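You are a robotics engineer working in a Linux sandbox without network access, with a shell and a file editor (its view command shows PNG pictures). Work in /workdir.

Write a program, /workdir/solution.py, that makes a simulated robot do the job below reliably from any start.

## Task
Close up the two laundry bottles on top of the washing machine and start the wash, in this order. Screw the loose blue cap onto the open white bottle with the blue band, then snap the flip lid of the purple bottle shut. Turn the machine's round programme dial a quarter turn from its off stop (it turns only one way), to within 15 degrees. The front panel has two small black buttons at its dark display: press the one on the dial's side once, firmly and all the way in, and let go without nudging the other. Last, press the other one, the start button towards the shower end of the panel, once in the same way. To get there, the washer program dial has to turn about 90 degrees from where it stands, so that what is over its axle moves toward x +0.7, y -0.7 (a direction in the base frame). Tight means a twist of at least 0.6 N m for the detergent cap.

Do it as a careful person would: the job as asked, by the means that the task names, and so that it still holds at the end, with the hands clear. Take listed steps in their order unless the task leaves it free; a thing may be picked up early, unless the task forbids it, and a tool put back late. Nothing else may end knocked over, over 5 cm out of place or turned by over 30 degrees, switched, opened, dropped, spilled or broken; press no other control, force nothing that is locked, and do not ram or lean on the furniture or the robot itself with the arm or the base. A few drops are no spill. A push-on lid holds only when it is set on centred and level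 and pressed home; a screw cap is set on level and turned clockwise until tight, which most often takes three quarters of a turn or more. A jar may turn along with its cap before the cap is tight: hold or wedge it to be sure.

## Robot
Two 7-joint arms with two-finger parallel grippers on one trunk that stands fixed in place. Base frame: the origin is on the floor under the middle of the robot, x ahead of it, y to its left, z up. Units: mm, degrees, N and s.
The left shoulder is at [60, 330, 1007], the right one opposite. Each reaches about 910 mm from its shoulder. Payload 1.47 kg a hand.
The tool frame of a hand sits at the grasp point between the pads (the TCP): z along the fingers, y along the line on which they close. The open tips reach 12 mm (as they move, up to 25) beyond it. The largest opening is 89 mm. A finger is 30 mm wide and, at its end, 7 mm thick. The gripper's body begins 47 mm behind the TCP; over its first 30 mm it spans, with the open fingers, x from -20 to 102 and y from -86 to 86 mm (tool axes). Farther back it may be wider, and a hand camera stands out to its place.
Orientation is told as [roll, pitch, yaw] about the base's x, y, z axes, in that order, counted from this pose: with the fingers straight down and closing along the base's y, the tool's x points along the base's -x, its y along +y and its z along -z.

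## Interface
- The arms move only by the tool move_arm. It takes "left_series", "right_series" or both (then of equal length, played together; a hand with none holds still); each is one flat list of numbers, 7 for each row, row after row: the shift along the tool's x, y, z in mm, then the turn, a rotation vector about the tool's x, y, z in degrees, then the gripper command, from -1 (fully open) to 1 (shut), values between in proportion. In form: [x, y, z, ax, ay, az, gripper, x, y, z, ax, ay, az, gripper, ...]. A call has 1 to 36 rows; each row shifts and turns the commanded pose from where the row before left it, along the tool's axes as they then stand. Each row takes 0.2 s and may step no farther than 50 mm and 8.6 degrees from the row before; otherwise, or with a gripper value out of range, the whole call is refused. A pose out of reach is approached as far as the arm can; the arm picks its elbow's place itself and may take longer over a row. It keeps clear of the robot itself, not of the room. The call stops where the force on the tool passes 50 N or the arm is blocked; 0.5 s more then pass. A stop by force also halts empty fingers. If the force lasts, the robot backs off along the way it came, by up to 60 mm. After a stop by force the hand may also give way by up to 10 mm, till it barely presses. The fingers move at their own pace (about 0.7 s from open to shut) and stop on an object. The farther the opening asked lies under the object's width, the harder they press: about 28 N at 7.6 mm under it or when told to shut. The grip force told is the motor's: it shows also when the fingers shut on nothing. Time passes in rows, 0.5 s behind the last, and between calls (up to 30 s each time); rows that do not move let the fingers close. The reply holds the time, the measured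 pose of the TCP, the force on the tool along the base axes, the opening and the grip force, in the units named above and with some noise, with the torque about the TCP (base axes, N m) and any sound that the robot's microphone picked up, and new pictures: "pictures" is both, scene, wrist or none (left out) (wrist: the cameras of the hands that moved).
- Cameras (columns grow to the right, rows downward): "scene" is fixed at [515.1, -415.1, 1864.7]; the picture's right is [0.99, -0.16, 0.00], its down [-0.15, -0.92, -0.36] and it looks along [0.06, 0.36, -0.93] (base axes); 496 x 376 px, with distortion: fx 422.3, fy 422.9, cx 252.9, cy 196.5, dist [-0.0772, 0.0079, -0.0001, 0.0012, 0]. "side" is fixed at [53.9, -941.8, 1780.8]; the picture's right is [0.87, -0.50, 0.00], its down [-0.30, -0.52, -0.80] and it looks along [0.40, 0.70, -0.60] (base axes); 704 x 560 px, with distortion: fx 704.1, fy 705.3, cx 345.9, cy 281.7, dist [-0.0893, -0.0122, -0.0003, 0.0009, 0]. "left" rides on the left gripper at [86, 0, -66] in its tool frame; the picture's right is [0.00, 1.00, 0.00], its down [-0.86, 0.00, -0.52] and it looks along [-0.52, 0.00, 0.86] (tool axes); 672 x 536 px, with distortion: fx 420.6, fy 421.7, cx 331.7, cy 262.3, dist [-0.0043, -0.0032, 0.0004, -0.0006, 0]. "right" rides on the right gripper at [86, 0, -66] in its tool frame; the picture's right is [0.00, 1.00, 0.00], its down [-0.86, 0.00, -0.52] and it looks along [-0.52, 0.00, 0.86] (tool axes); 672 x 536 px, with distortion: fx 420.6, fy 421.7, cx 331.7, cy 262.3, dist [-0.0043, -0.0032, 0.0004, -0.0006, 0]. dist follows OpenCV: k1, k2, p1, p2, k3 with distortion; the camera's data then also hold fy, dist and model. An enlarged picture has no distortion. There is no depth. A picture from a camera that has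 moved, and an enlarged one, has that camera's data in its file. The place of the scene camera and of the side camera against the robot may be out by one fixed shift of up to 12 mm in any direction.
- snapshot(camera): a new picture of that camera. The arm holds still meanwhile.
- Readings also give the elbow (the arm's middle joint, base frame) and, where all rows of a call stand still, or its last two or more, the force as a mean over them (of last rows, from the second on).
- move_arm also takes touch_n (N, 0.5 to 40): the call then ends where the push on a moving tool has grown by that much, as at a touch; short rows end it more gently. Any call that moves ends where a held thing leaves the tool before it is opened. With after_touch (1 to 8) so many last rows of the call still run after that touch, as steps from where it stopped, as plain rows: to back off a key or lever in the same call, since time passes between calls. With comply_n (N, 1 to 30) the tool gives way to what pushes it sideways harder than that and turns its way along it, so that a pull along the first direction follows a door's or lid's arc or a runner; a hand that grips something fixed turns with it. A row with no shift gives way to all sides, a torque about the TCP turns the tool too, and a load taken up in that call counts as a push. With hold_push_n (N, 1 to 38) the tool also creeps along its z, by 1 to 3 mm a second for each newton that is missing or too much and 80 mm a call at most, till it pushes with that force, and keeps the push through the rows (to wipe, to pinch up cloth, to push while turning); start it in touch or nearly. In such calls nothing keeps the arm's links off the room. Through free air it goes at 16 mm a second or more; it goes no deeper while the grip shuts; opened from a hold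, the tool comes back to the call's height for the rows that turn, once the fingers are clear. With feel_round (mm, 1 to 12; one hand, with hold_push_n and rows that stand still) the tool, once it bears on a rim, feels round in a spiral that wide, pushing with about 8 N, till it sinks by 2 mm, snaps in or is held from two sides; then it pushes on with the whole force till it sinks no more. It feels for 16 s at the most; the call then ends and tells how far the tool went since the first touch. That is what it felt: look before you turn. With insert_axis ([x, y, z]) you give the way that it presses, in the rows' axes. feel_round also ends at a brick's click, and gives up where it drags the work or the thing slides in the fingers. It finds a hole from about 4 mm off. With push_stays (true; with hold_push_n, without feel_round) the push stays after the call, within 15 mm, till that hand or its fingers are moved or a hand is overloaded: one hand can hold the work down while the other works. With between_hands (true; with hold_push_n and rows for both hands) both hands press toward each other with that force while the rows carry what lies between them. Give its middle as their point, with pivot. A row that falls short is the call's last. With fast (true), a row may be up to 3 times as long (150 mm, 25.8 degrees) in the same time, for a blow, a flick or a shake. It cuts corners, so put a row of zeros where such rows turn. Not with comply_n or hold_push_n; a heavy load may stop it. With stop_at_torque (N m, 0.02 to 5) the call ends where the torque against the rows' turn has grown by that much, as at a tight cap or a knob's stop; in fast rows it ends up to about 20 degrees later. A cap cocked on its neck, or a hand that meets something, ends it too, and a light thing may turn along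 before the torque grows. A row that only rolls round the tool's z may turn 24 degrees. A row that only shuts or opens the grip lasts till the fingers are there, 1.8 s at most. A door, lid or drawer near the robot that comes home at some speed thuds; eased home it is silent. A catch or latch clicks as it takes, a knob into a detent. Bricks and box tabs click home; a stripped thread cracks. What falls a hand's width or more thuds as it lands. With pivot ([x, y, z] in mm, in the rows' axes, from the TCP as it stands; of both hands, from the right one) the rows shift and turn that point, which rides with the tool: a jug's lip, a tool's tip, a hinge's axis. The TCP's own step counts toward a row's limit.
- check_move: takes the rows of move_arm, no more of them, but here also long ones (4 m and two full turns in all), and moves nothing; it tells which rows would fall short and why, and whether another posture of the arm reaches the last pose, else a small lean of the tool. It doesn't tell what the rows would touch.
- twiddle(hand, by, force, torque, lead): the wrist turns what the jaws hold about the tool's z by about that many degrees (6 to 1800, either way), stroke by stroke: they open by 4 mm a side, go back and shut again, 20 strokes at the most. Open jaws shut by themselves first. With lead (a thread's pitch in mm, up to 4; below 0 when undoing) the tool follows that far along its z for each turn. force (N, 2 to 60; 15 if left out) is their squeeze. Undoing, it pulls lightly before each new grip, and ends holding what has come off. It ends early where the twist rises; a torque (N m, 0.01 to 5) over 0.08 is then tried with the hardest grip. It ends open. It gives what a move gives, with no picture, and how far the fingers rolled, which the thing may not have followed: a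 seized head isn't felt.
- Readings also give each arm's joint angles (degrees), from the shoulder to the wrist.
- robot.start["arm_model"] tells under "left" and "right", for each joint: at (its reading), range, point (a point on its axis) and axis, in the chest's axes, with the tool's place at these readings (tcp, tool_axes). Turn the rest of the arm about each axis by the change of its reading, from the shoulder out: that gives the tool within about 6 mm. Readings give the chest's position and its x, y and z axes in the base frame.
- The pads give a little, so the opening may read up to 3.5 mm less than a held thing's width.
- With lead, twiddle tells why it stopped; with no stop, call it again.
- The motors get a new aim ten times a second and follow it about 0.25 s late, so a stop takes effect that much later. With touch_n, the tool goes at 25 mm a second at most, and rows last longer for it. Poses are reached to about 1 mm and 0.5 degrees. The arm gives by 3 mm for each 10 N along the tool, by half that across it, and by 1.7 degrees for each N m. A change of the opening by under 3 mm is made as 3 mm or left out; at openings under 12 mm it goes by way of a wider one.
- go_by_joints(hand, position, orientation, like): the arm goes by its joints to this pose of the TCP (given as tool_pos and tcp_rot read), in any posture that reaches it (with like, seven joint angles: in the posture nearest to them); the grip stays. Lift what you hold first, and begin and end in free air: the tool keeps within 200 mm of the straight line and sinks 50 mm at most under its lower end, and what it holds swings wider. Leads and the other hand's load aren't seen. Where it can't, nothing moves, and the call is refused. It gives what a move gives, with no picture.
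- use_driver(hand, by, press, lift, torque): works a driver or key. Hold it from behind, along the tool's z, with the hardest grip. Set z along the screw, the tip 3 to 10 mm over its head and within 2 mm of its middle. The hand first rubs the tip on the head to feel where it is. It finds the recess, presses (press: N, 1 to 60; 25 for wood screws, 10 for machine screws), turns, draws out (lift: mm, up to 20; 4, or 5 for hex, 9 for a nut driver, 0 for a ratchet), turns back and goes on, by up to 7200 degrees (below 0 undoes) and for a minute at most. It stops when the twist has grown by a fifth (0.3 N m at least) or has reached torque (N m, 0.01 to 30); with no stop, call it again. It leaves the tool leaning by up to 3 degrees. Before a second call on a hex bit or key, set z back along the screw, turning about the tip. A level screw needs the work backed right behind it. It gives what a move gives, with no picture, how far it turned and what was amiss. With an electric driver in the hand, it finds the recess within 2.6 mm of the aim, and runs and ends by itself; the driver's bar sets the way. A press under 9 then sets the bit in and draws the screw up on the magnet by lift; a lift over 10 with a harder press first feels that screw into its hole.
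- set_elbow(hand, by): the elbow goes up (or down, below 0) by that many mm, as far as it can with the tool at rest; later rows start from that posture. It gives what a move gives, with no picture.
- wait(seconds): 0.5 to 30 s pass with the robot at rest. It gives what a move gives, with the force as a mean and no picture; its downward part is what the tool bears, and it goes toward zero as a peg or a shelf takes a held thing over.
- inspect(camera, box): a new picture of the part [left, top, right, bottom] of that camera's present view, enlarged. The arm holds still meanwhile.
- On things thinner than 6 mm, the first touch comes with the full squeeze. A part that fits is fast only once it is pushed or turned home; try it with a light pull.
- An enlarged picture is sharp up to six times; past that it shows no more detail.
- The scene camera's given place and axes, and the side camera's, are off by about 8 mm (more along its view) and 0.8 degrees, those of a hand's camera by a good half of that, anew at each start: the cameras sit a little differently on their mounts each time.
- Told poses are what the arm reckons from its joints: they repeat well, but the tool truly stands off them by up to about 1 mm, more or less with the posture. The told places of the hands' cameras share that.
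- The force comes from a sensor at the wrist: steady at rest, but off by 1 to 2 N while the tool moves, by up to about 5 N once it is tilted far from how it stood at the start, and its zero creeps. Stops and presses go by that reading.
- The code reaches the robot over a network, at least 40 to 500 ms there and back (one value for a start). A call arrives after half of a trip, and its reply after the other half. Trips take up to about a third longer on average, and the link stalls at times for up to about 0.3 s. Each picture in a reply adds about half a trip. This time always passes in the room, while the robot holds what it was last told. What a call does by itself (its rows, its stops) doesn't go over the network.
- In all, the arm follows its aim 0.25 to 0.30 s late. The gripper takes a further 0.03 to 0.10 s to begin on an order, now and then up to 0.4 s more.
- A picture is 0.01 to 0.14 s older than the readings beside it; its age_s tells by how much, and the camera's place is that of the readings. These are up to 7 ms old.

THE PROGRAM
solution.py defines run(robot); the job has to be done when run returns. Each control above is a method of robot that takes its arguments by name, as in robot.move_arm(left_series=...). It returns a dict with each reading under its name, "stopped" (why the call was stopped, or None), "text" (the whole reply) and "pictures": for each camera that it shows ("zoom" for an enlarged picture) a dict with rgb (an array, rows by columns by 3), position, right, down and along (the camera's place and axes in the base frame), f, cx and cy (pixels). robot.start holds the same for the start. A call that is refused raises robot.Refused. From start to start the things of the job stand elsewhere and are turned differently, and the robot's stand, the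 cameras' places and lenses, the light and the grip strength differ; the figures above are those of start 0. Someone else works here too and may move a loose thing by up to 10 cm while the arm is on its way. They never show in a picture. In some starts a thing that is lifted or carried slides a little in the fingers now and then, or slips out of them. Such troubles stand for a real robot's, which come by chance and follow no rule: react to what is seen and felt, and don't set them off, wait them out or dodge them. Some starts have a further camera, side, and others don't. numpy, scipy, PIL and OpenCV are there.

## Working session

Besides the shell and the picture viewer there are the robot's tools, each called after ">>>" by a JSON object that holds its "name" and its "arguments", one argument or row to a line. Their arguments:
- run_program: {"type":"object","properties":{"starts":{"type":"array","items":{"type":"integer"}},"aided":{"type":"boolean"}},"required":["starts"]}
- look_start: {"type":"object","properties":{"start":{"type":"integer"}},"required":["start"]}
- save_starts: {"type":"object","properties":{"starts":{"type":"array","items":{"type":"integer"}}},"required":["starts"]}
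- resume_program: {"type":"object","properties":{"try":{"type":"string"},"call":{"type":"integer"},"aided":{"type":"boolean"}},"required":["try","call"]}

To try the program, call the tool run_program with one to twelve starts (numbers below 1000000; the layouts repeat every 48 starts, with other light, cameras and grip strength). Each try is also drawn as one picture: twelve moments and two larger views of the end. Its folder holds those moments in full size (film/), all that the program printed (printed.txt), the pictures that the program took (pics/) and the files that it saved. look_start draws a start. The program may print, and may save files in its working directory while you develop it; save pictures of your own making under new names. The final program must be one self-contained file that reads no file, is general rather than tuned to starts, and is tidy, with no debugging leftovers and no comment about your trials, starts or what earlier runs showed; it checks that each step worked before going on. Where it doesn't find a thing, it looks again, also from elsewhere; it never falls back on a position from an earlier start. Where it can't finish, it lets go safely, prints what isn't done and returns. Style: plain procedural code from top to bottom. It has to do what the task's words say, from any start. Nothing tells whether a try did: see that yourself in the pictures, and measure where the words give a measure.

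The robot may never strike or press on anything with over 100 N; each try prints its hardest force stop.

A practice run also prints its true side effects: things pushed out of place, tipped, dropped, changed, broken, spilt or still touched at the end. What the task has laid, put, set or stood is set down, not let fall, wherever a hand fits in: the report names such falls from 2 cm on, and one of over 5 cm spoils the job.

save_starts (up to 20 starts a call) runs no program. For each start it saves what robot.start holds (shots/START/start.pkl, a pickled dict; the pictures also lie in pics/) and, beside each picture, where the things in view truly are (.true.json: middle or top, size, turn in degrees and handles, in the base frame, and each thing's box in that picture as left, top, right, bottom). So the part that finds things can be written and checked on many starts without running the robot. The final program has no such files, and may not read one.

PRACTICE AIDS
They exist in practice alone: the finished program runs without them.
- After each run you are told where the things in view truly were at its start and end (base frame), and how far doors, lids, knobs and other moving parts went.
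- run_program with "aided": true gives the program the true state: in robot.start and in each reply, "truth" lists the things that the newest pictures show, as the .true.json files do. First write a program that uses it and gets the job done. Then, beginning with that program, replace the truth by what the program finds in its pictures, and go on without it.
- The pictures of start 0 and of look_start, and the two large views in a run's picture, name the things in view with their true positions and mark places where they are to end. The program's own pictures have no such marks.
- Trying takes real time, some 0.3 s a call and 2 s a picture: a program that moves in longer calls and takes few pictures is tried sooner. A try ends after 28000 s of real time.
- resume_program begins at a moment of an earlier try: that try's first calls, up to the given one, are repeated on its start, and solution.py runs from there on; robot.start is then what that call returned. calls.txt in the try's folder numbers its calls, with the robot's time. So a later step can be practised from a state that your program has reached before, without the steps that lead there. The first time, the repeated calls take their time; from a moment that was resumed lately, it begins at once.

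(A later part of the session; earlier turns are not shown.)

```bash
cd /workdir && cat p2_vision.py p3_things.py
```

```text
# ------------------------------------------------------------------ cameras

def view_of(picture, hand=None):
    """A picture with its camera (pose in the base frame), its colour channels and the depth of the arms in it."""
    pose = shift(picture["position"])
    pose[:3, :3] = Rotation.from_matrix(np.c_[picture["right"], picture["down"], picture["along"]]).as_matrix()
    view = SimpleNamespace(pose=pose @ now.mounts.get(hand, np.eye(4)), dist=picture.get("dist", np.zeros(5)),
                           focal=np.array([picture["f"], picture.get("fy", picture["f"])]),
                           centre=np.array([picture["cx"], picture["cy"]]))
    rgb = cv2.GaussianBlur(picture["rgb"].astype(np.float32), (0, 0), 0.7)
    grey = rgb.mean(2)
    white = np.median(rgb[grey >= np.percentile(grey, 65)], axis=0)
    red, green, blue = np.moveaxis(rgb * (white.mean() / white), 2, 0)
    level = rgb.max(2) + 25
    view.channels = {"dark": -np.sqrt(grey / 128), "red": (red - np.maximum(green, blue)) / level,
                     "blue": np.clip(np.minimum(blue - red, 2.5 * (green - red)) / level, 0, 0.4) * 2,
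                     "purple": np.clip(np.minimum(red - green, (blue - green) / 1.5) / level, 0, 0.2) * 4}
    view.depth = np.full(grey.shape, 1e5, np.float32)
    spheres = [body_spheres(each, joints(each)[None], opening(each)) for each in HANDS]
    seen = placed(np.linalg.inv(view.pose) @ now.washer, np.concatenate([each[0][0] for each in spheres]))
    for centre, radius in sorted(zip(seen, np.concatenate([each[1] for each in spheres])), key=lambda s: -s[0][2]):
        if centre[2] > 2 * radius:
            pixel = tuple(int(value) for value in pixels_of(view, centre))
            cv2.circle(view.depth, pixel, int(view.focal[0] * radius / centre[2]), float(centre[2] - radius), -1)
    return view


def pixels_of(view, seen):
    """Pixels of points that are given in the camera's own axes."""
    k1, k2, p1, p2, k3 = view.dist
    x, y = (np.clip(seen[..., axis] / np.maximum(seen[..., 2], 1.0), -1.3, 1.3) for axis in (0, 1))
    square = x * x + y * y
    swell = 1 + square * (k1 + square * (k2 + square * k3)) + 2 * p1 * y + 2 * p2 * x
    return np.stack([x * swell + p2 * square, y * swell + p1 * square], -1) * view.focal + view.centre


def from_camera(view, pose):
    return np.linalg.inv(view.pose) @ now.washer @ pose


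def project(view, pose, points):
    return pixels_of(view, placed(from_camera(view, pose), points))


def eye(view, pose):
    """The camera's place in the frame of a thing."""
    return np.linalg.inv(from_camera(view, pose))[:3, 3]


def lookup(view, channel, seen):
    """The channel's values at points in the camera's axes; not a number where they are hidden or out of view."""
    column, row = np.moveaxis(np.rint(pixels_of(view, seen)).astype(int), -1, 0)
    height, width = view.depth.shape
    inside = (column >= 3) & (column < width - 3) & (row >= 3) & (row < height - 3) & (seen[..., 2] > 20)
    column, row = column * inside, row * inside
    return np.where(inside & (view.depth[row, column] > seen[..., 2]), view.channels[channel][row, column], np.nan)


# ------------------------------------------------------------------ fitting models to pictures

def standing(places, height):
    """Upright poses from rows of x, y and turn."""
    poses = np.tile(shift((0, 0, height)), (len(places), 1, 1))
    poses[:, :2, 3] = places[:, :2]
    poses[:, :3, :3] = Rotation.from_euler("z", places[:, 2], degrees=True).as_matrix()
    return poses


def contrast(views, poses, probes):
    """How well a model fits at each pose. Each probe is a channel, points that are high in it,
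    as many points that are low in it, a weight, and the side from which it shows (or None)."""
    total = np.zeros(len(poses))
    for view in views:
        frames = from_camera(view, poses).astype(np.float32)
        eyes = -np.einsum("nji,nj->ni", frames[:, :3, :3], frames[:, :3, 3])
        for channel, high, low, weight, side in probes:
            seen = np.float32([high, low])[:, None] @ frames[:, :3, :3].transpose(0, 2, 1) + frames[:, None, :3, 3]
            steps = np.tanh(4 * np.subtract(*lookup(view, channel, seen)))
            if side is not None:
                steps *= ((eyes[:, None] - high) * side).sum(-1) > 40
            total += weight * np.nan_to_num(steps).mean(1)
    return total


def search(views, places, height, probes, spread, count=3):
    """The few best, distinct upright poses for a model near the given places (x, y, turn)."""
    def scores_at(some):
        return np.concatenate([contrast(views, standing(part, height), probes)
                               for part in np.array_split(some, 1 + len(some) // 4000)])

    scores = scores_at(places)
    best = np.argsort(-scores)[:80]
    places, scores = places[best], scores[best]
    for scale in (0.6, 0.5, 0.35, 0.25, 0.15):
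        tried = places + scale * np.array(spread) * now.random.normal(size=(12, *places.shape))
        tried[0] = places
        scores = scores_at(tried.reshape(-1, 3)).reshape(12, -1)
        places, scores = tried[scores.argmax(0), np.arange(len(places))], scores.max(0)
    found = []
    for pose in standing(places[np.argsort(-scores)], height):
        if all(np.abs(placed(pose, 30 * X) - placed(other, 30 * X)).max() > 15 for other in found):
            found.append(pose)
    return found[:count]


def line(first, last, count):
    return np.linspace(first, last, count)


def edge_along(view, pose, channel, points, inward):
    """An edge along a run of points, with the channel high on the side towards which inward leads."""
    pixels = project(view, pose, points)
    along = np.gradient(pixels, axis=0)
    normals = along[:, ::-1] * (1, -1) / (np.linalg.norm(along, axis=1, keepdims=True) + 1e-9)
    normals *= np.sign(((pixels - project(view, pose, points + inward)) * normals).sum(1, keepdims=True))
    return channel, points, normals


def silhouette(view, pose, channel, solid, behind=(), count=60):
    """The edge round a convex solid, with the channel high inside, but for the parts that overlap other solids."""
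    pixels = project(view, pose, solid)
    hull = cv2.convexHull(pixels.astype(np.float32), returnPoints=False)[:, 0]
    hull = np.r_[hull, hull[0]]
    length = np.r_[0, np.cumsum(np.linalg.norm(np.diff(pixels[hull], axis=0), axis=1))]
    points = np.stack([np.interp(np.linspace(0, length[-1], count, endpoint=False), length, column)
                       for column in solid[hull].T], 1)
    _, points, normals = edge_along(view, pose, channel, points, 0.05 * (solid.mean(0) - points))
    free = np.ones(count, bool)
    for other in behind:
        border = cv2.convexHull(project(view, pose, other).astype(np.float32))
        free &= [cv2.pointPolygonTest(border, tuple(pixel), True) < -3 for pixel in project(view, pose, points)]
    return channel, points[free], normals[free]


def find_edges(view, pose, channel, points, normals, reach):
    """Look across an edge, up to reach pixels each way, for the steepest fall of the channel.
    Returns the points in view, their normals, the edge's pixels and whether it is distinct there."""
    visible = ~np.isnan(lookup(view, channel, placed(from_camera(view, pose), points)))
    points, normals, offsets = points[visible], normals[visible], np.arange(-reach - 1, reach + 1.1, 0.25)
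    across = project(view, pose, points)[:, None] + offsets[:, None] * normals[:, None]
    values = map_coordinates(view.channels[channel], [across[..., 1], across[..., 0]], order=1, mode="nearest")
    fall, offsets = values[:, :-8] - values[:, 8:], offsets[4:-4]
    peak = (fall * np.exp(-0.7 * (offsets / reach) ** 2)).argmax(1)
    height = fall[np.arange(len(peak)), peak]
    weights = np.clip(fall - 0.6 * height[:, None], 0, None) * (np.abs(offsets - offsets[peak, None]) <= 2) + 1e-9
    offset = (weights * offsets).sum(1) / weights.sum(1)
    return points, normals, project(view, pose, points) + offset[:, None] * normals, height > 0.035


def align(view, pose, outline, doubt, reach, least_seen=0.3):
    """Move a model till its outline lies on the edges in a view. doubt tells how far off it may be in each of its
    three shifts and three turns, reach how far (mm) to look. Returns the pose and the share of the outline
    in view that was met; at least the part least_seen of the outline counts as in view."""
    def moved(values):
        change = shift(values[:3] * doubt[:3])
        change[:3, :3] = Rotation.from_rotvec(values[3:6] * doubt[3:], degrees=True).as_matrix()
        return pose @ change

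    def misses(values):
        return ((project(view, moved(values), points) - pixels) * normals).sum(1) + 0.3 * values[6]

    values = np.zeros(7)
    for part in (1, 0.6, 0.3, 0.15, 0):
        guess = moved(values)
        edges, camera = outline(view, guess), eye(view, guess)
        distance = np.median(np.concatenate([[300], *(np.linalg.norm(edge[1] - camera, axis=1) for edge in edges)]))
        found = [find_edges(view, guess, *edge, np.clip(part * reach * view.focal[0] / distance, 2.5, 50))
                 for edge in edges]
        points, normals, pixels, distinct = (np.concatenate(column) for column in zip(*found))
        values = least_squares(lambda v: np.r_[np.arctan(misses(v)[distinct] / (1 + 4 * part)), v], values, ftol=1e-4).x
    met = distinct & (np.abs(misses(values)) < 1.6)
    return moved(values), met.sum() / max(len(met), least_seen * sum(len(edge[1]) for edge in edges), 20)


# ------------------------------------------------------------------ the hands' cameras and the washer

def calibrate(hand, picture):
    """Find how a hand's camera really sits on its mount, from its open fingers wherever they had a bright ground."""
    now.brightest[hand] = np.maximum(now.brightest.get(hand, 0), picture["rgb"].mean(2, np.float32))
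    view = view_of(picture)
    view.pose, view.depth = now.washer, np.full(view.depth.shape, np.inf)
    view.channels = {"dark": -cv2.GaussianBlur(now.brightest[hand], (0, 0), 0.3) / 400}

    def outline(_, pose):
        runs = [(line(first, last, count) * (1, side, 1), (5, 47 * side, -5))
                for side in (1, -1) for first, last, count in FINGER_EDGES]
        runs = [(placed(np.linalg.inv(MOUNT), run), placed(np.linalg.inv(MOUNT), middle)) for run, middle in runs]
        return [edge_along(view, pose, "dark", run, 0.05 * (middle - run)) for run, middle in runs]

    pose, met = align(view, np.eye(4), outline, (2.2, 2.2, 5, 0.28, 0.28, 0.28), 6)
    if met > now.mount_fit[hand]:
        now.mounts[hand], now.mount_fit[hand] = np.linalg.inv(pose), met


def snapshot(hand):
    picture = call("snapshot", camera=hand)["pictures"][hand]
    if now.mount_fit[hand] < 0.97 and opening(hand) > FULL_OPENING - 0.6:
        calibrate(hand, picture)
    return view_of(picture, hand)


def display_sides(count):
    (left, right), (low, high) = DISPLAY
    return [(line((left, 0, low + 4), (left, 0, high - 4), count // 2), X),
            (line((right, 0, low + 4), (right, 0, high - 4), count // 2), -X),
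            (line((left + 4, 0, low), (right - 4, 0, low), count), Z),
            (line((left + 4, 0, high), (right - 4, 0, high), count), -Z)]


def top_sides(count):
    left, right = TOP_SIDES
    return [(line((left, 20, TOP), (left, TOP_DEPTH - 30, TOP), count), X),
            (line((right, 20, TOP), (right, TOP_DEPTH - 30, TOP), count), -X),
            (line((left + 20, 0, TOP), (right - 20, 0, TOP), 2 * count), Y)]


def washer_probes(gap):
    """The top is brighter than what lies round it; the display and the door's ring are darker."""
    spokes = ring(np.zeros(3), 1, X, Z, 10)
    return [("dark", np.concatenate([run - gap * inward for run, inward in top_sides(4)]),
             np.concatenate([run + gap * inward for run, inward in top_sides(4)]), 1.5, None),
            ("dark", np.concatenate([run + gap * inward for run, inward in display_sides(4)]),
             np.concatenate([run - min(gap, 12) * inward for run, inward in display_sides(4)]), 0.7, -Y),
            ("dark", (0, -38, 495) + 200 * spokes, (0, -45, 495) + 165 * spokes, 0.5, -Y)]


def display_outline(view, pose):
    return [edge_along(view, pose, "dark", run, inward) for run, inward in display_sides(20)]


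def panel_outline(view, pose):
    """The display, and the far half of the dial's rim; its near half mirrors the room."""
    dial = np.concatenate([ring(DIAL + depth * Y, radius, X, Z) for depth, radius in DIAL_SECTIONS])
    channel, points, normals = silhouette(view, pose, "dark", dial, count=80)
    far = (points - DIAL) @ unit((eye(view, pose) - DIAL) * (1, 0, 1)) < 0
    return [(channel, points[far], normals[far]), *display_outline(view, pose)]


def washer_outline(view, pose):
    sides = [edge_along(view, pose, "dark", run, -inward) for run, inward in top_sides(20)[:2]]
    return sides + (display_outline(view, pose) if eye(view, pose)[1] < -100 else [])


def find_washer(views):
    """Returns the washer's pose in the present frame and how well it fits."""
    x, y, facing = np.mgrid[200:1000:40, -800:801:40, 0:360:8].reshape(3, -1)
    in_front = y * np.cos(np.radians(facing)) - x * np.sin(np.radians(facing)) > 100
    places = np.c_[x, y, facing][in_front & (np.hypot(x, y) < 1000)].astype(float)
    rough = search(views, places, 0, washer_probes(25), (40, 40, 8), 12)
    places = np.array([(pose[0, 3], pose[1, 3], np.degrees(np.arctan2(pose[1, 0], pose[0, 0]))) for pose in rough])
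    pose = search(views, np.repeat(places, 6, 0), 0, washer_probes(9), (14, 14, 2.5), 1)[0]
    return pose, contrast(views, pose[None], washer_probes(9))[0]


# ------------------------------------------------------------------ the things on the washer

def drum(radius, low, high):
    return np.r_[ring(low * Z, radius), ring(high * Z, radius)]


def cap_outline(view, pose):
    return [silhouette(view, pose, "blue", drum(CAP_RADIUS, 0.5, CAP_HEIGHT - 0.5))]


def mouth_outline(view, pose):
    rim, way = ring(MOUTH_HEIGHT * Z, MOUTH_RADIUS), unit(eye(view, pose) - MOUTH_HEIGHT * Z)
    return [silhouette(view, pose, "dark", rim, count=40)] if way[2] > 0.2 else []


def label_outline(view, pose):
    """The lower edge and the sides of the white bottle's blue band, and the upper edge of its blue stripe."""
    camera = eye(view, pose)
    half = np.arccos(BOTTLE_RADIUS / max(np.hypot(*camera[:2]), 50))
    angles = np.arctan2(camera[1], camera[0]) + half * np.linspace(-1, 1, 20)
    arc = BOTTLE_RADIUS * np.c_[np.cos(angles), np.sin(angles), 0 * angles]
    edges = [edge_along(view, pose, "blue", arc[2:-2] + BAND[0] * Z, Z)]
    if unit(camera - STRIPE * Z)[2] < 0.85:
        edges += [edge_along(view, pose, "blue", line(end + BAND[0] * Z, end + BAND[1] * Z, 6), -unit(end))
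                  for end in arc[[0, -1]]] + [edge_along(view, pose, "blue", arc[2:-2] + STRIPE * Z, -Z)]
    return edges


def bottle_outline(view, pose):
    if now.cap_height is None:
        return label_outline(view, pose) + mouth_outline(view, pose)
    return label_outline(view, pose) + [silhouette(view, pose, "blue", drum(CAP_RADIUS, 0.5, CAP_HEIGHT - 0.5)
                                                   + now.cap_height * Z)]


def lid_pose(angle):
    return turn(X, -angle, HINGE)


def purple_solids(angle):
    """Body, collar and lid of the purple bottle, with the lid open by an angle."""
    spokes = ring(np.zeros(3), 1)
    return [np.concatenate([spokes * (wide, deep, 0) + height * Z for height, wide, deep in PURPLE_SECTIONS]),
            drum(COLLAR_RADIUS, *COLLAR), placed(lid_pose(angle), drum(COLLAR_RADIUS, *LID))]


def purple_outline(view, pose):
    body, collar, lid = purple_solids(now.lid_angle)
    channel, points, normals = silhouette(view, pose, "purple", body, [collar, lid], 50)
    above_label = points[:, 2] > PURPLE_SECTIONS[0][0] + 2
    return [(channel, points[above_label], normals[above_label]),
            silhouette(view, pose, "purple", collar, [body, lid], 50),
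            silhouette(view, pose, "purple", lid, [body, collar], 50)]


def cap_probes(height):
    return [("blue", ring((height + CAP_HEIGHT) * Z, 13, count=10), ring((height + 14) * Z, 36, count=10), 1, None)]


def bottle_probes():
    spokes = ring(np.zeros(3), 1, count=12)
    band = [("blue", BOTTLE_RADIUS * spokes + 28 * Z, BOTTLE_RADIUS * spokes + height * Z, 1.5, spokes)
            for height in (6, 62)]
    if now.cap_height is not None:
        return band + cap_probes(now.cap_height)
    return band + [("dark", 8 * spokes + MOUTH_HEIGHT * Z, 27 * spokes + MOUTH_HEIGHT * Z, 0.7, Z)]


def purple_probes():
    body, collar, lid = purple_solids(now.lid_angle)
    middle = 175 * Z
    return [("purple", middle + 0.7 * (body[48::12] - middle), middle + 1.5 * (body[48::12] - middle), 1, None),
            ("purple", lid.mean(0) + 0.5 * (lid[::12] - lid.mean(0)), lid.mean(0) + 1.9 * (lid[::12] - lid.mean(0)),
             0.6, None)]


def sight(name, view):
    """The pose of a thing as the view shows it, or None. It is sought where it was, then all over the top."""
    if name == "panel":
        pose, met = align(view, now.things[name], panel_outline, (2, 0.4, 2, 0, 0, 0.1), 6)
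        return pose if met > 0.6 else None
    outline, probes, turns = {"cap": (cap_outline, cap_probes(0), [0]), "bottle": (bottle_outline, bottle_probes(), [0]),
                              "purple": (purple_outline, purple_probes(), range(0, 360, 30))}[name]
    doubt = (10, 10, 1, 0, 0, 5 * (len(turns) > 1))
    if name in now.things:
        pose, met = align(view, now.things[name], outline, doubt, 10)
        if met > 0.7:
            return raised(pose, TOP - pose[2, 3])
    places = np.stack(np.meshgrid(np.arange(*TOP_SIDES, 12), np.arange(10, TOP_DEPTH, 12), turns), -1).reshape(-1, 3)
    fits = [align(view, rough, outline, doubt, 10, 0.9)
            for rough in search([view], places, TOP, probes, (12, 12, 30 * (len(turns) > 1)))]
    for pose, met in sorted(fits, key=lambda fit: -fit[1]):
        if met > 0.6 and TOP_SIDES[0] < pose[0, 3] < TOP_SIDES[1] and 0 < pose[1, 3] < TOP_DEPTH + 20:
            return raised(pose, TOP - pose[2, 3])
    return None


def look(hand, name):
    """Look with a hand's camera and note the pose of the named thing, and of any other that has been moved.
    Returns whether the named one was seen."""
    now.view = snapshot(hand)
    seen = {each: sight(each, now.view) for each in {*now.things} - {"panel"} | {name}}
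    for each, pose in seen.items():
        if pose is not None and (each == name or apart(pose[:3, 3], now.things[each][:3, 3]) > 15):
            now.things[each] = pose
    return seen[name] is not None


def viewpoint(target, heading, dip, distance):
    """The tool pose from which a hand's camera has the target just above the fingers."""
    return aimed(target, heading, dip) @ shift((0.45 * (distance + 66) - 86, 0, -distance))


def viewpoints(hands):
    """Take a hand from one place to the next that overlooks the washer, and give the view from each."""
    for headings, dip, distance in (((10, 25), 21, 480), ((55, 70), 25, 430), ((20, 50, 80), 50, 350),
                                    ((-25, -10), 25, 430), ((85, 100), 15, 400)):
        routes = [[viewpoint((20, 120, TOP + 110), heading, dip + more, distance - less)]
                  for heading in headings for more in (0, 8) for less in (0, 60)]
        try:
            yield snapshot(enter(choose_among(hands, routes, least=25)).hand)
        except Trouble:
            continue


def survey(names, hands=HANDS):
    """Find the named things anew."""
    for name in names:
        now.things.pop(name, None)
    for view in viewpoints(hands):
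        for name in names:
            pose = None if name in now.things else sight(name, view)
            if pose is not None:
                now.things[name] = pose
        if all(name in now.things for name in names):
            return
    raise Trouble("not found: " + ", ".join(name for name in names if name not in now.things))


def find_everything():
    now.washer = find_washer([view_of(picture, camera) for camera, picture in now.robot.start["pictures"].items()])[0]
    for view in viewpoints(HANDS):
        rough = search([view], now.random.normal(0, (20, 20, 2), (400, 3)), 0, washer_probes(9), (14, 14, 2.5), 1)[0]
        pose, met = align(view, rough, washer_outline, (15, 15, 0, 0, 0, 2), 15, 0.6)
        if met > 0.55:
            now.washer = now.washer @ pose
            now.things = {name: sight(name, view) for name in ("bottle", "cap", "purple")}
            missing = [name for name, pose in now.things.items() if pose is None]
            return missing and survey(missing)
    raise Trouble("not found: washer")


def find_panel():
    """Look at the panel from close by, and set the washer's frame by it."""
    for target, dips in (((150, 0, 783), (0, 10)), ((110, 0, 783), (20, 30))):
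        ways = [(heading, dip, distance) for heading in range(0, 51, 10) for dip in dips for distance in (170, 220)]
        plan = enter(choose_among(HANDS, [[viewpoint(target, *way)] for way in ways],
                                  [0.3 * heading + 0.05 * distance for heading, _, distance in ways], least=15))
        pose, met = align(snapshot(plan.hand), np.eye(4), panel_outline, (8, 8, 2, 0, 0, 0.7), 16, 0.7)
        if met > 0.7:
            now.washer = now.washer @ pose
            now.things = {name: np.linalg.inv(pose) @ each for name, each in now.things.items()} | {"panel": np.eye(4)}
            return
    raise Trouble("not found: panel")
```

```bash
cd /workdir && cat dbg.py build.sh lg.sh off.py show.py t23.py; ls runs/019_start1 | head -30
```

```text
# ---- development logging (not part of the final program)
import pickle as _pk, time as _tm, sys as _sys
np.set_printoptions(precision=1, suppress=True, linewidth=200)
_n = [0]; _truth = {}; _robot_true = [None]
def true_frame(things):
    dial = [t for t in things if t["name"] == "washer program dial"]
    if not dial: return None
    n = unit(dial[0]["axis"]); T = np.eye(4); T[:3, 0] = n[1], -n[0], 0; T[:3, 1] = n; T[:2, 3] = dial[0]["pivot"][:2]
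    return T
def _note(things):
    out = []
    for t in things or []:
        if any(k in t["name"] for k in ("detergent", "wool", "washer")) and t["centre"][2] < 1350:
            v = (tuple(t["centre"]), t.get("yaw"), t.get("tilt"), t.get("now")); old = _truth.get(t["name"])
            if old is not None and old != v and (np.abs(np.subtract(old[0], v[0])).max() > 1 or old[2:] != v[2:] or abs((old[1] or 0) - (v[1] or 0)) > 2):
                out.append("%s%s%s" % (t["name"].replace("detergent ", "").replace("washer ", ""), placed(to_washer(), t["centre"]).round(0), [x for x in v[1:] if x is not None]))
            _truth[t["name"]] = v
    if out: print("   TRUE", " ".join(out))
    if _robot_true[0] is None and things: _robot_true[0] = true_frame(things)
_plain_call = call
def call(control, **arguments):
    if _n[0] == 0: _note(now.robot.start.get("truth")); _pk.dump(now.robot.start, open("start.pkl", "wb"))
    r = _plain_call(control, **arguments)
    _n[0] += 1
    hands = [h for h in HANDS if h + "_series" in arguments or arguments.get("hand") == h]
    opts = {k: v for k, v in arguments.items() if not k.endswith("series") and k not in ("position", "orientation", "like", "hand", "insert_axis")}
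    if control not in ("go_by_joints", "snapshot") or r["stopped"]:
        f = _sys._getframe(1); names = []
        while f and f.f_code.co_name != "run": names.append(f.f_code.co_name); f = f.f_back
        msg = "#%d t%.0f %s %s" % (_n[0], r["time"], "/".join([x for x in names[::-1] if x not in ("play", "glide", "move", "<lambda>", "<genexpr>", "enter")][-2:]), opts or "")
        for h in hands:
            msg += " %s p%s F%s Tz%.2f w%.1f" % (h[0], tool(h)[:3, 3], force(h), torque(h)[2], opening(h))
        print(msg, r["heard"], "STOP " + str(r["stopped"])[:90] if r["stopped"] else "")
    if r.get("pictures"):
        _pk.dump(dict(r, washer=now.washer, things=dict(now.things), mounts=dict(now.mounts), cap_height=now.cap_height, lid_angle=now.lid_angle, holding=dict(now.holding)), open("s%03d.pkl" % _n[0], "wb"))
    if control != "go_by_joints": _note(r.get("truth"))
    return r
_plain_sight, _plain_align, _last = sight, align, [0]
def align(*a, **k):
    r = _plain_align(*a, **k); _last[0] = max(_last[0], r[1]); return r
def sight(name, view):
    _last[0] = 0; p = _plain_sight(name, view)
    key = {"bottle": "detergent bottle", "cap": "detergent cap", "purple": "wool wash"}.get(name)
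    err = ""
    if p is not None and key in _truth: err = " err%s" % ((p[:3, 3] - placed(to_washer(), _truth[key][0]))[:2])
    if p is not None and name == "panel" and _robot_true[0] is not None:
        E = np.linalg.inv(_robot_true[0]) @ now.washer @ p; err = " err dial%s start%s" % (placed(E, DIAL) - DIAL, placed(E, BUTTONS["start"]) - BUTTONS["start"])
    if p is not None or _last[0] > 0.4: print("   see#%d %s %.2f %s%s" % (_n[0], name, _last[0], "none" if p is None else "%s yaw%.1f" % (p[:3, 3], np.degrees(np.arctan2(p[1, 0], p[0, 0]))), err))
    return p
_plain_go = go_to
def go_to(plan):
    n, t = _n[0], _tm.process_time(); ok = _plain_go(plan); z = plan.route[0][:3, 2]
    print("   go %s %s head%.0f dip%.0f gap%.0f res%.0f score%.0f calls%d cpu%.1f" % (plan.hand, ok, np.degrees(np.arctan2(z[0], z[1])), np.degrees(np.arcsin(np.clip(-z[2], -1, 1))), plan.gap, plan.reserve, plan.score, _n[0] - n, _tm.process_time() - t))
    return ok
_plain_find = find_everything
def find_everything():
    _plain_find()
    if _robot_true[0] is not None:
        E = np.linalg.inv(_robot_true[0]) @ now.washer; print("washer err", E[:3, 3], "%.2f" % np.degrees(np.arctan2(E[1, 0], E[0, 0])), {h: round(now.mount_fit[h], 2) for h in HANDS})
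_plain_panel = find_panel
def find_panel():
    _plain_panel()
    if _robot_true[0] is not None:
        E = np.linalg.inv(_robot_true[0]) @ now.washer; print("panel err dial%s start%s" % (placed(E, DIAL) - DIAL, placed(E, BUTTONS["start"]) - BUTTONS["start"]), "%.2f" % _last[0])
_plain_run = run
def run(robot):
    import io, contextlib, traceback
    with open("log.txt", "w") as f, contextlib.redirect_stdout(f):
        try: _plain_run(robot)
        except Exception: print("CRASH", traceback.format_exc())
    lines = open("log.txt").read().split("\n"); print("\n".join(l[:200] for l in lines[-4:] if not l.startswith(("#", "   "))))
#!/bin/sh
cd /workdir; cat p1_core.py p2_vision.py p3_things.py p4_job.py $1 > solution.py; python -c "import ast;ast.parse(open('solution.py').read())"; wc -l solution.py
#!/bin/sh
# lg.sh RUN [grep pattern]
cat /workdir/runs/$1*/log.txt | grep -E -e "${2:-.}" | grep -v "set_opening" | cut -c1-${3:-170}
# offline harness
import time, sys
from dev import load, frame
import glob,pickle
for _f in sorted(glob.glob('/workdir/p[0-9]*.py')): exec(compile(open(_f).read(),_f,'exec'))
np.set_printoptions(precision=1,suppress=True,linewidth=170)
def setup(s):
    d,th=load(s); begin(SimpleNamespace(start=d)); now.reading=dict(d); now.washer=frame(th)
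    now.things={'bottle':shift(np.r_[placed(to_washer(),th['detergent bottle']['centre'])[:2],850]),'cap':shift([-46.7,96.2,850.]),'purple':shift([93.3,166,850.])}
    return d,th
def put(hand,q,width=None):
    P=now.washer@tool_poses(hand,q)[0]@turn(Y,180)
    now.reading[hand+'_joint angles']=list(q); now.reading[hand+'_tool_pos']=list(P[:3,3]); now.reading[hand+'_tcp_rot']=list(Rotation.from_matrix(P[:3,:3]).as_euler('xyz',degrees=True))
    if width is not None: now.reading[hand+'_grip_width']=width
def why(hand,q,width=None,touch=(),ignore=(),n=4):
    centres,radii,links=body_spheres(hand,np.atleast_2d(q),opening(hand) if width is None else width); c=centres[0]; out=[]
    for name,low,high,r in FURNITURE+loose_things():
        if name in ignore: continue
        g=box_distance(c,low,high)-r-radii; g[links==0]=999
        if name in touch: g[:PAD_SPHERES]=999
        out.append((round(g.min(),1),name,int(g.argmin()),int(links[g.argmin()])))
    for k,(low,high,r) in enumerate(TRUNK):
        g=box_distance(placed(now.washer,c),low,high)-r-10-radii; g[links==0]=999; out.append((round(g.min(),1),'trunk%d'%k,int(g.argmin()),int(links[g.argmin()])))
    o=other_hand(hand); oc,orr,_=body_spheres(o,joints(o)[None],opening(o)); g=sphere_gaps(c,radii,oc[0],orr)-15; out.append((round(g.min(),1),'other',int(g.min(1).argmin()),int(links[g.min(1).argmin()])))
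    hand_end=(links==6)&(np.arange(len(links))>=PAD_SPHERES//2)
    for k,(far,near,spare) in enumerate(((links>=4,links<=1,10),(links==6,(links==2)|(links==3),5),(hand_end&(radii<30),links==4,-10))):
        out.append((round(sphere_gaps(c[far],radii[far],c[near],radii[near]).min()-spare,1),'self%d'%k))
    return [tuple(float(x) if isinstance(x,np.floating) else x for x in o) for o in sorted(out,key=lambda o:o[0])[:n]]
from dev import grid
from mont import mont
def orth(v,o,a,b,na,nb,step,every=20):
    A,B=np.meshgrid(np.arange(na)*step,np.arange(nb)*step)
    P=np.array(o,float)+A[...,None]*np.array(a,float)+B[...,None]*np.array(b,float)
    uv=project(v,np.eye(4),P).astype(np.float32); im=cv2.remap(v.rgb,uv[...,0],uv[...,1],cv2.INTER_CUBIC)
    i=int(np.abs(a).argmax()); j=int(np.abs(b).argmax())
    return grid(im,o[i],o[j],a[i],b[j],step,every)
def snap(run,n):
    r=pickle.load(open(glob.glob(f'/workdir/runs/{run}*')[0]+f'/s{n:03d}.pkl','rb')); return r

_vo=view_of
def view_of(p,hand=None):
    v=_vo(p,hand); v.rgb=p['rgb']; return v
def yaw(P): return np.degrees(np.arctan2(P[1,0],P[0,0]))

def restore(run,n,s=None):
    """state of a logged snapshot"""
    folder=glob.glob(f'/workdir/runs/{run}*')[0]; r=snap(run,n)
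    d=pickle.load(open(folder+'/start.pkl','rb')) if os.path.exists(folder+'/start.pkl') else load(int(folder.split('start')[-1]))[0]
    begin(SimpleNamespace(start=d))
    if 'mounts' in r: now.mounts=r['mounts']
    now.reading=r; now.washer=r['washer']; now.things={k:p for k,p in r['things'].items() if np.shape(p)==(4,4)}; now.cap_height=r.get('cap_height'); now.lid_angle=r.get('lid_angle',120)
    now.holding=r.get('holding',now.holding); cam=list(r['pictures'])[0]; return view_of(r['pictures'][cam],cam)
import os
def overlay(v,pose,outline,scale=2,crop=True,pad=25):
    im=cv2.resize(np.ascontiguousarray(v.rgb[...,::-1]),None,fx=scale,fy=scale,interpolation=cv2.INTER_CUBIC); allp=[]
    for ch,pts,n in outline(v,pose):
        if not len(pts): continue
        pts,n,px,ok=find_edges(v,pose,ch,pts,n,2.5); pr=project(v,pose,pts); allp+=list(pr)
        for p,q,o in zip(pr,px,ok):
            good=o and np.linalg.norm(p-q)<1.6
            cv2.circle(im,tuple(np.round((p+.5)*scale-.5).astype(int).tolist()),1,(0,255,0) if good else (0,0,255),-1)
    if crop and allp:
        a=np.array(allp); lo=np.maximum(a.min(0)-pad,0)*scale; hi=(a.max(0)+pad)*scale; im=im[int(lo[1]):int(hi[1]),int(lo[0]):int(hi[0])]
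    return im
import sys,pickle,glob,os,numpy as np
from mont import mont
run=glob.glob('runs/'+sys.argv[1]+'*')[0]; cols=int(sys.argv[2]); scale=float(sys.argv[3]); names=sys.argv[4:] or sorted(os.path.basename(f)[1:-4] for f in glob.glob(run+'/s*.pkl'))
ims=[];lab=[]
for n in names:
    r=pickle.load(open(f'{run}/s{int(n):03d}.pkl','rb'))
    for k,p in r['pictures'].items(): ims.append(np.ascontiguousarray(p['rgb'][...,::-1])); lab.append(f'{n} {k}')
mont(ims,'/tmp/m.png',cols=cols,labels=lab,scale=scale)
from off import *
for s in range(int(sys.argv[1]),int(sys.argv[2])):
    d,th=setup(s); t=time.process_time(); b=now.things['bottle'][:3,3]
    try:
        spot,capper=find_work_spot(); out=f'{s} {b[:2]} -> {spot[:2]} {apart(spot,b):.0f} {capper}'
        if apart(spot,b)>1:
            p=plans_at(now.things['bottle'],HANDS,**carrying_routes(np.r_[(spot-b)[:2],0]))[0]; z=p.route[0][:3,2]; out+=f' carry {p.hand} h{np.degrees(np.arctan2(z[0],z[1])):.0f} d{np.degrees(np.arcsin(-z[2])):.0f} gap{p.gap:.0f} res{p.reserve:.0f}'
    except Trouble as e: out=f'{s} {b[:2]} {e}'
    print(out,f'{time.process_time()-t:.1f}s',flush=True)
calls.txt
film.png
log.txt
printed.txt
s002.pkl
s005.pkl
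s007.pkl
s016.pkl
s026.pkl
s028.pkl
s032.pkl
s035.pkl
s037.pkl
s043.pkl
s045.pkl
s047.pkl
s051.pkl
s053.pkl
s282.pkl
solution.py
start.pkl
```

```bash
cd /workdir && ./lg.sh 019_start1 . 200 | head -90; echo ....; ./lg.sh 019_start22 "stroke|TRUE|cap height|in hand" | head -50
```

```text
#1 t7 go_to/go_to  r p[ -38.8 -217.5 1332.6] F[ 0.1 -0.4 -0.1] Tz0.08 w88.8  
   go right True head10 dip29 gap96 res54 score42 calls1 cpu0.1
   see#2 bottle 0.96 [-177.2  253.3  850. ] yaw0.0 err[-3.   6.2]
   see#2 cap 1.00 [-45.6  97.1 850. ] yaw0.0 err[-3.3  5.1]
   see#2 purple 0.96 [ 96.  164.9 850. ] yaw-1.8
washer err [-4.2  4.2  0. ] 0.12 {'left': np.float64(0.88), 'right': np.float64(1.0)}
   go right False head-18 dip30 gap58 res60 score42 calls0 cpu0.1
#3 t20 go_to/go_to  l p[-563.6  187.7 1268.7] F[-0.1  0.  -0.3] Tz0.01 w88.8  
   go left True head-180 dip90 gap101 res42 score45 calls1 cpu0.1
#4 t24 go_to/go_to  r p[-148.7  161.4 1099.1] F[0.2 0.1 0.4] Tz0.07 w88.8  
   go right True head-18 dip30 gap58 res60 score42 calls1 cpu0.1
   see#5 bottle 0.88 [-173.6  247.7  850. ] yaw0.0 err[0.5 0.6]
#6 t27 carry_bottle/approach  r p[-158.4  201.1 1072.3] F[ 0.1 -0.4  0.5] Tz0.05 w88.8  
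   see#7 bottle 1.00 [-173.4  247.9  850. ] yaw0.0 err[0.7 0.8]
#9 t32 carry_bottle/take {'touch_n': 6} r p[-170.3  238.4 1049.2] F[ 0.4 -0.1  0.4] Tz0.09 w64.0  
#11 t37 bring_bottle_in_reach/carry_bottle  r p[-222.8  160.6 1057.1] F[ 0.1 -0.2 -2.7] Tz0.05 w35.2  
   TRUE bottle[-226.  169.  953.][-83.0, 1]
#12 t40 bring_bottle_in_reach/carry_bottle {'touch_n': 6} r p[-222.9  160.8 1049.3] F[-0.2 -0.5  0.3] Tz0.07 w35.2  
   TRUE bottle[-226.  169.  945.][-83.0, 0]
#14 t44 carry_bottle/release  r p[-203.8  102.7 1083. ] F[0.  0.  0.6] Tz0.04 w63.6  
   see#16 bottle 0.89 [-226.5  169.3  850. ] yaw0.0 err[0.1 1.3]
   go left False head-140 dip90 gap25 res32 score37 calls0 cpu0.0
#17 t53 go_to/go_to  r p[   0.5 -379.4 1270.2] F[-0.2  0.5 -0.1] Tz0.01 w88.8  
   go right True head-45 dip90 gap106 res59 score41 calls1 cpu0.1
   go left True head-140 dip90 gap25 res32 score37 calls8 cpu0.2
   see#26 cap 1.00 [-41.5  93.2 850. ] yaw0.0 err[0.7 1.2]
#27 t68 pick_cap/approach  l p[-41.9  92.1 921.3] F[-0.2  0.2  0.1] Tz0.00 w88.8  
   see#28 cap 0.98 [-41.4  92.8 850. ] yaw0.0 err[0.8 0.8]
#30 t74 pick_cap/take {'touch_n': 6} l p[-41.1  92.9 878. ] F[0.2 0.4 0.1] Tz0.01 w64.0  
in hand 0.85 [ 0.4 -0.2 -0.9] -1.2
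#33 t79 set_cap_on/pick_cap  l p[-41.7  93.  937.9] F[ 0.5 -0.1  0.3] Tz0.01 w42.8  
   TRUE cap[-42.  92. 921.][-135.0, 0]
#34 t82 go_to/go_to  l p[-227.2  169.2 1177. ] F[-0.1 -0.1 -0.3] Tz0.01 w42.8  
   TRUE cap[-228.  168. 1160.][-125.0, 0]
   go left True head-87 dip90 gap18 res31 score35 calls1 cpu0.1
   see#35 bottle 1.00 [-226.2  169.8  850. ] yaw0.0 err[0.5 1.8]
#36 t85 set_cap_on/approach  l p[-224.9  169.5 1158.8] F[0.3 0.1 0.1] Tz0.01 w42.8  
   TRUE cap[-225.  168. 1142.][-125.0, 0]
   see#37 bottle 1.00 [-225.8  169.9  850. ] yaw0.0 err[0.8 1.8]
in hand 0.9 [ 0.2 -0.1 -0.5] 0.8
#38 t88 cap_white_bottle/set_cap_on  l p[-225.8  169.3 1078.5] F[0.  0.1 0.1] Tz0.01 w42.8  
   TRUE cap[-226.  169. 1062.][-125.0, 1]
#39 t92 cap_white_bottle/set_cap_on {'touch_n': 3} l p[-225.7  169.7 1053.4] F[0.4 0.1 0.3] Tz0.01 w42.8  STOP stopped in row 14 (left hand): the force on the tool changed by as much as was asked; the
   TRUE bottle[-225.  169.  945.][-84.0, 1] cap[-226.  169. 1037.][-125.0, 1]
cap height 174.86089375141523
   TRUE bottle[-224.  169.  945.][-84.0, 0] cap[-224.  169. 1036.][-125.0, 0]
#41 t95 set_cap_on/release  l p[-226.6  168.7 1143.2] F[ 0.   0.4 -0.5] Tz0.00 w64.0  
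   see#43 bottle 1.00 [-223.5  171.1  850. ] yaw0.0 err[0.3 1.7]
#44 t104 go_to/go_to  r p[-146.9   80.   936.1] F[-0.  -0.6  0. ] Tz0.01 w88.8  
   go right True head-40 dip6 gap15 res29 score27 calls1 cpu0.1
   see#45 bottle 1.00 [-224.8  170.7  850. ] yaw0.0 err[-1.   1.2]
#46 t106 screw_cap/approach  r p[-179.   117.5  931.9] F[ 0.6 -0.2  0.6] Tz0.09 w88.8  
   see#47 bottle 1.00 [-224.7  170.9  850. ] yaw0.0 err[-0.8  1.4]
#48 t111 screw_cap/take {'touch_n': 6} r p[-227.   170.4  923.4] F[-0.1 -0.2  0.2] Tz0.02 w88.8  
#50 t119 go_to/go_to  l p[-224.6  171.2 1143.1] F[-0.1  0.1 -0.2] Tz0.00 w88.8  
   go left True head90 dip90 gap9 res61 score25 calls1 cpu0.2
   see#51 bottle 0.95 [-226.   170.4  850. ] yaw0.0 err[-0.7  0.9]
#52 t122 screw_cap/approach  l p[-226.2  170.3 1098.3] F[ 0.2  0.2 -0.1] Tz0.00 w88.8  
   see#53 bottle 0.95 [-225.8  170.2  850. ] yaw0.0 err[-0.5  0.8]
#55 t126 cap_white_bottle/screw_cap  l p[-225.4  170.6 1052.3] F[0.  0.4 0.2] Tz0.00 w55.9  
#57 t131 cap_white_bottle/screw_cap {'stop_at_torque': 0.9} l p[-225.5  170.1 1051.8] F[ 0.4 -0.4  0. ] Tz0.04 w42.0  
   TRUE cap[-225.  169. 1035.][146.0, 0]
stroke 90.3165402449425 0.04
#59 t136 cap_white_bottle/screw_cap  l p[-225.7  170.2 1051.7] F[0.2 0.1 0. ] Tz0.01 w55.9  
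#61 t141 cap_white_bottle/screw_cap {'stop_at_torque': 0.9} l p[-225.4  169.9 1050.7] F[ 0.1 -0.   0.1] Tz0.04 w42.8  
   TRUE cap[-225.  169. 1034.][56.0, 0]
stroke 180.53300559305404 0.03
#63 t146 cap_white_bottle/screw_cap  l p[-225.3  170.7 1051.3] F[ 0.2  0.1 -0.1] Tz0.00 w55.9  
#65 t151 cap_white_bottle/screw_cap {'stop_at_torque': 0.9} l p[-225.1  170.  1050.3] F[-0.3 -0.6 -0.2] Tz0.02 w42.0  
   TRUE cap[-225.  169. 1033.][-33.0, 0]
stroke 270.24947159475505 0.02
#67 t156 cap_white_bottle/screw_cap  l p[-226.   171.2 1049.4] F[ 0.2 -0.1 -0.3] Tz0.00 w55.9  
#69 t161 cap_white_bottle/screw_cap {'stop_at_torque': 0.9} l p[-225.9  172.2 1048.7] F[0.7 2.1 2.4] Tz0.68 w42.8  
   TRUE cap[-226.  169. 1032.][-115.0, 0]
stroke 359.06608878098325 0.68
#71 t166 cap_white_bottle/screw_cap  l p[-225.4  170.2 1048.1] F[ 0.2  0.1 -0.4] Tz0.01 w55.6  
#73 t170 cap_white_bottle/screw_cap {'stop_at_torque': 0.9} l p[-224.9  169.7 1048.3] F[-0.4 -0.6 -0.2] Tz-0.34 w42.4  STOP stopped in row 3 (left hand): the torque grew by the amount asked; the comma
   TRUE cap[-225.  169. 1032.][-117.0, 0]
stroke 382.7826298151953 -0.35000000000000003
#75 t173 cap_white_bottle/screw_cap  l p[-225.3  170.4 1048.2] F[ 0.3 -0.  -0.1] Tz0.00 w56.4  
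#77 t177 cap_white_bottle/screw_cap {'stop_at_torque': 0.9} l p[-224.8  169.9 1048.6] F[ 0.7 -0.  -0.1] Tz-0.52 w42.0  STOP stopped in row 3 (left hand): the torque grew by the amount asked; the comma
   TRUE cap[-226.  170. 1032.][-126.0, 0]
stroke 387.69919382102694 -0.52
#79 t179 cap_white_bottle/screw_cap  l p[-226.   170.6 1049.2] F[ 0.5  0.2 -0.1] Tz0.00 w55.9  
#81 t183 cap_white_bottle/screw_cap {'stop_at_torque': 0.9} l p[-226.   170.5 1048.7] F[ 0.5 -0.2  0. ] Tz-0.47 w42.8  STOP stopped in row 3 (left hand): the torque grew by the amount asked; the comma
stroke 399.9158401299775 -0.47
#83 t186 cap_white_bottle/screw_cap  l p[-225.2  169.9 1048.6] F[ 0.1  0.1 -0.1] Tz0.01 w55.6  
#85 t190 cap_white_bottle/screw_cap {'stop_at_torque': 0.9} l p[-226.   170.5 1049.4] F[ 0.5 -0.8  0.3] Tz-0.38 w42.8  STOP stopped in row 3 (left hand): the torque grew by the amount asked; the comma
   TRUE bottle[-220.  169.  945.][-87.0, 1] cap[-219.  169. 1033.][-127.0, 1]
stroke 413.1325631123154 -0.39
....
   TRUE bottle[-229.   68.  953.][-108.0, 1]
   TRUE bottle[-229.   68.  945.][-108.0, 0]
in hand 0.82 [ 1.  -0.2 -1.6] -2.9
   TRUE cap[-45.  94. 922.][-90.0, 1]
   TRUE cap[-231.   69. 1161.][-70.0, 0]
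   TRUE cap[-228.   68. 1140.][-70.0, 0]
in hand 0.83 [-0.1 -0.2  1. ] 0.4
   TRUE cap[-227.   67. 1061.][-70.0, 0]
   TRUE bottle[-227.   67.  945.][-107.0, 0] cap[-228.   67. 1036.][-70.0, 1]
cap height 176.15898819065433
   TRUE cap[-226.   67. 1036.][-70.0, 0]
   TRUE cap[-226.   68. 1035.][-160.0, 0]
stroke 90.35423133523908 0.03
   TRUE cap[-226.   67. 1034.][111.0, 0]
stroke 180.20853897233962 0.03
   TRUE cap[-227.   67. 1033.][21.0, 0]
stroke 270.36288396361783 0.019999999999999997
   TRUE cap[-227.   67. 1032.][-64.0, 0]
stroke 356.1166542594623 -0.52
stroke 372.47095773374923 -0.43
stroke 388.62507027977165 -0.35000000000000003
   TRUE bottle[-223.   65.  945.][-108.0, 0]
   TRUE bottle[-222.   64.  945.][-107.0, 1] cap[-222.   63. 1033.][-65.0, 1]
stroke 405.8793603438596 -0.39
   TRUE bottle[-221.   63.  945.][-107.0, 0] cap[-221.   63. 1032.][-66.0, 0]
stroke 423.2336635620901 -0.4
   TRUE bottle[-220.   61.  945.][-109.0, 0] cap[-220.   61. 1032.][-67.0, 0]
stroke 441.387874684913 -0.32
   TRUE bottle[-219.   60.  945.][-110.0, 1] cap[-219.   59. 1033.][-68.0, 1]
stroke 460.34208539729286 -0.46
   TRUE bottle[-218.   61.  945.][-111.0, 0] cap[-218.   61. 1032.][-69.0, 0]
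   TRUE bottle[-218.   59.  945.][-111.0, 0] cap[-218.   59. 1032.][-69.0, 0]
stroke 479.89638805122144 -0.41000000000000003
   TRUE bottle[-218.   59.  945.][-113.0, 0] cap[-218.   59. 1032.][-71.0, 0]
stroke 499.95038277273324 -0.36
   TRUE bottle[-217.   58.  945.][-114.0, 1] cap[-217.   57. 1033.][-73.0, 1]
stroke 522.1046847578324 -0.28
   TRUE bottle[-217.   58.  945.][-115.0, 0] cap[-217.   58. 1032.][-74.0, 0]
   TRUE cap[-216.   60. 1032.][-73.0, 0]
   TRUE bottle[-217.   57.  945.][-116.0, 1] cap[-217.   56. 1033.][-74.0, 1]
stroke 545.6591368623795 -0.33
   TRUE bottle[-216.   59.  945.][-116.0, 1] cap[-215.   59. 1033.][-75.0, 1]
   TRUE bottle[-225.   50.  949.][-114.0, 8] cap[-231.   39. 1035.][-73.0, 8]
stroke 635.5185578364637 0.12000000000000001
   TRUE bottle[-214.   52.  948.][-115.0, 7] cap[-216.   42. 1035.][-74.0, 7]
   TRUE bottle[-218.   57.  948.][-115.0, 6] cap[-220.   49. 1034.][-74.0, 6]
   TRUE bottle[-218.   55.  948.][-115.0, 7] cap[-221.   45. 1035.][-73.0, 7]
   TRUE bottle[-216.   52.  948.][-116.0, 7] cap[-217.   42. 1035.][-74.0, 7]
stroke 640.1665807457414 -0.36
   TRUE bottle[-219.   55.  948.][-116.0, 6] cap[-221.   46. 1035.][-75.0, 6]
```

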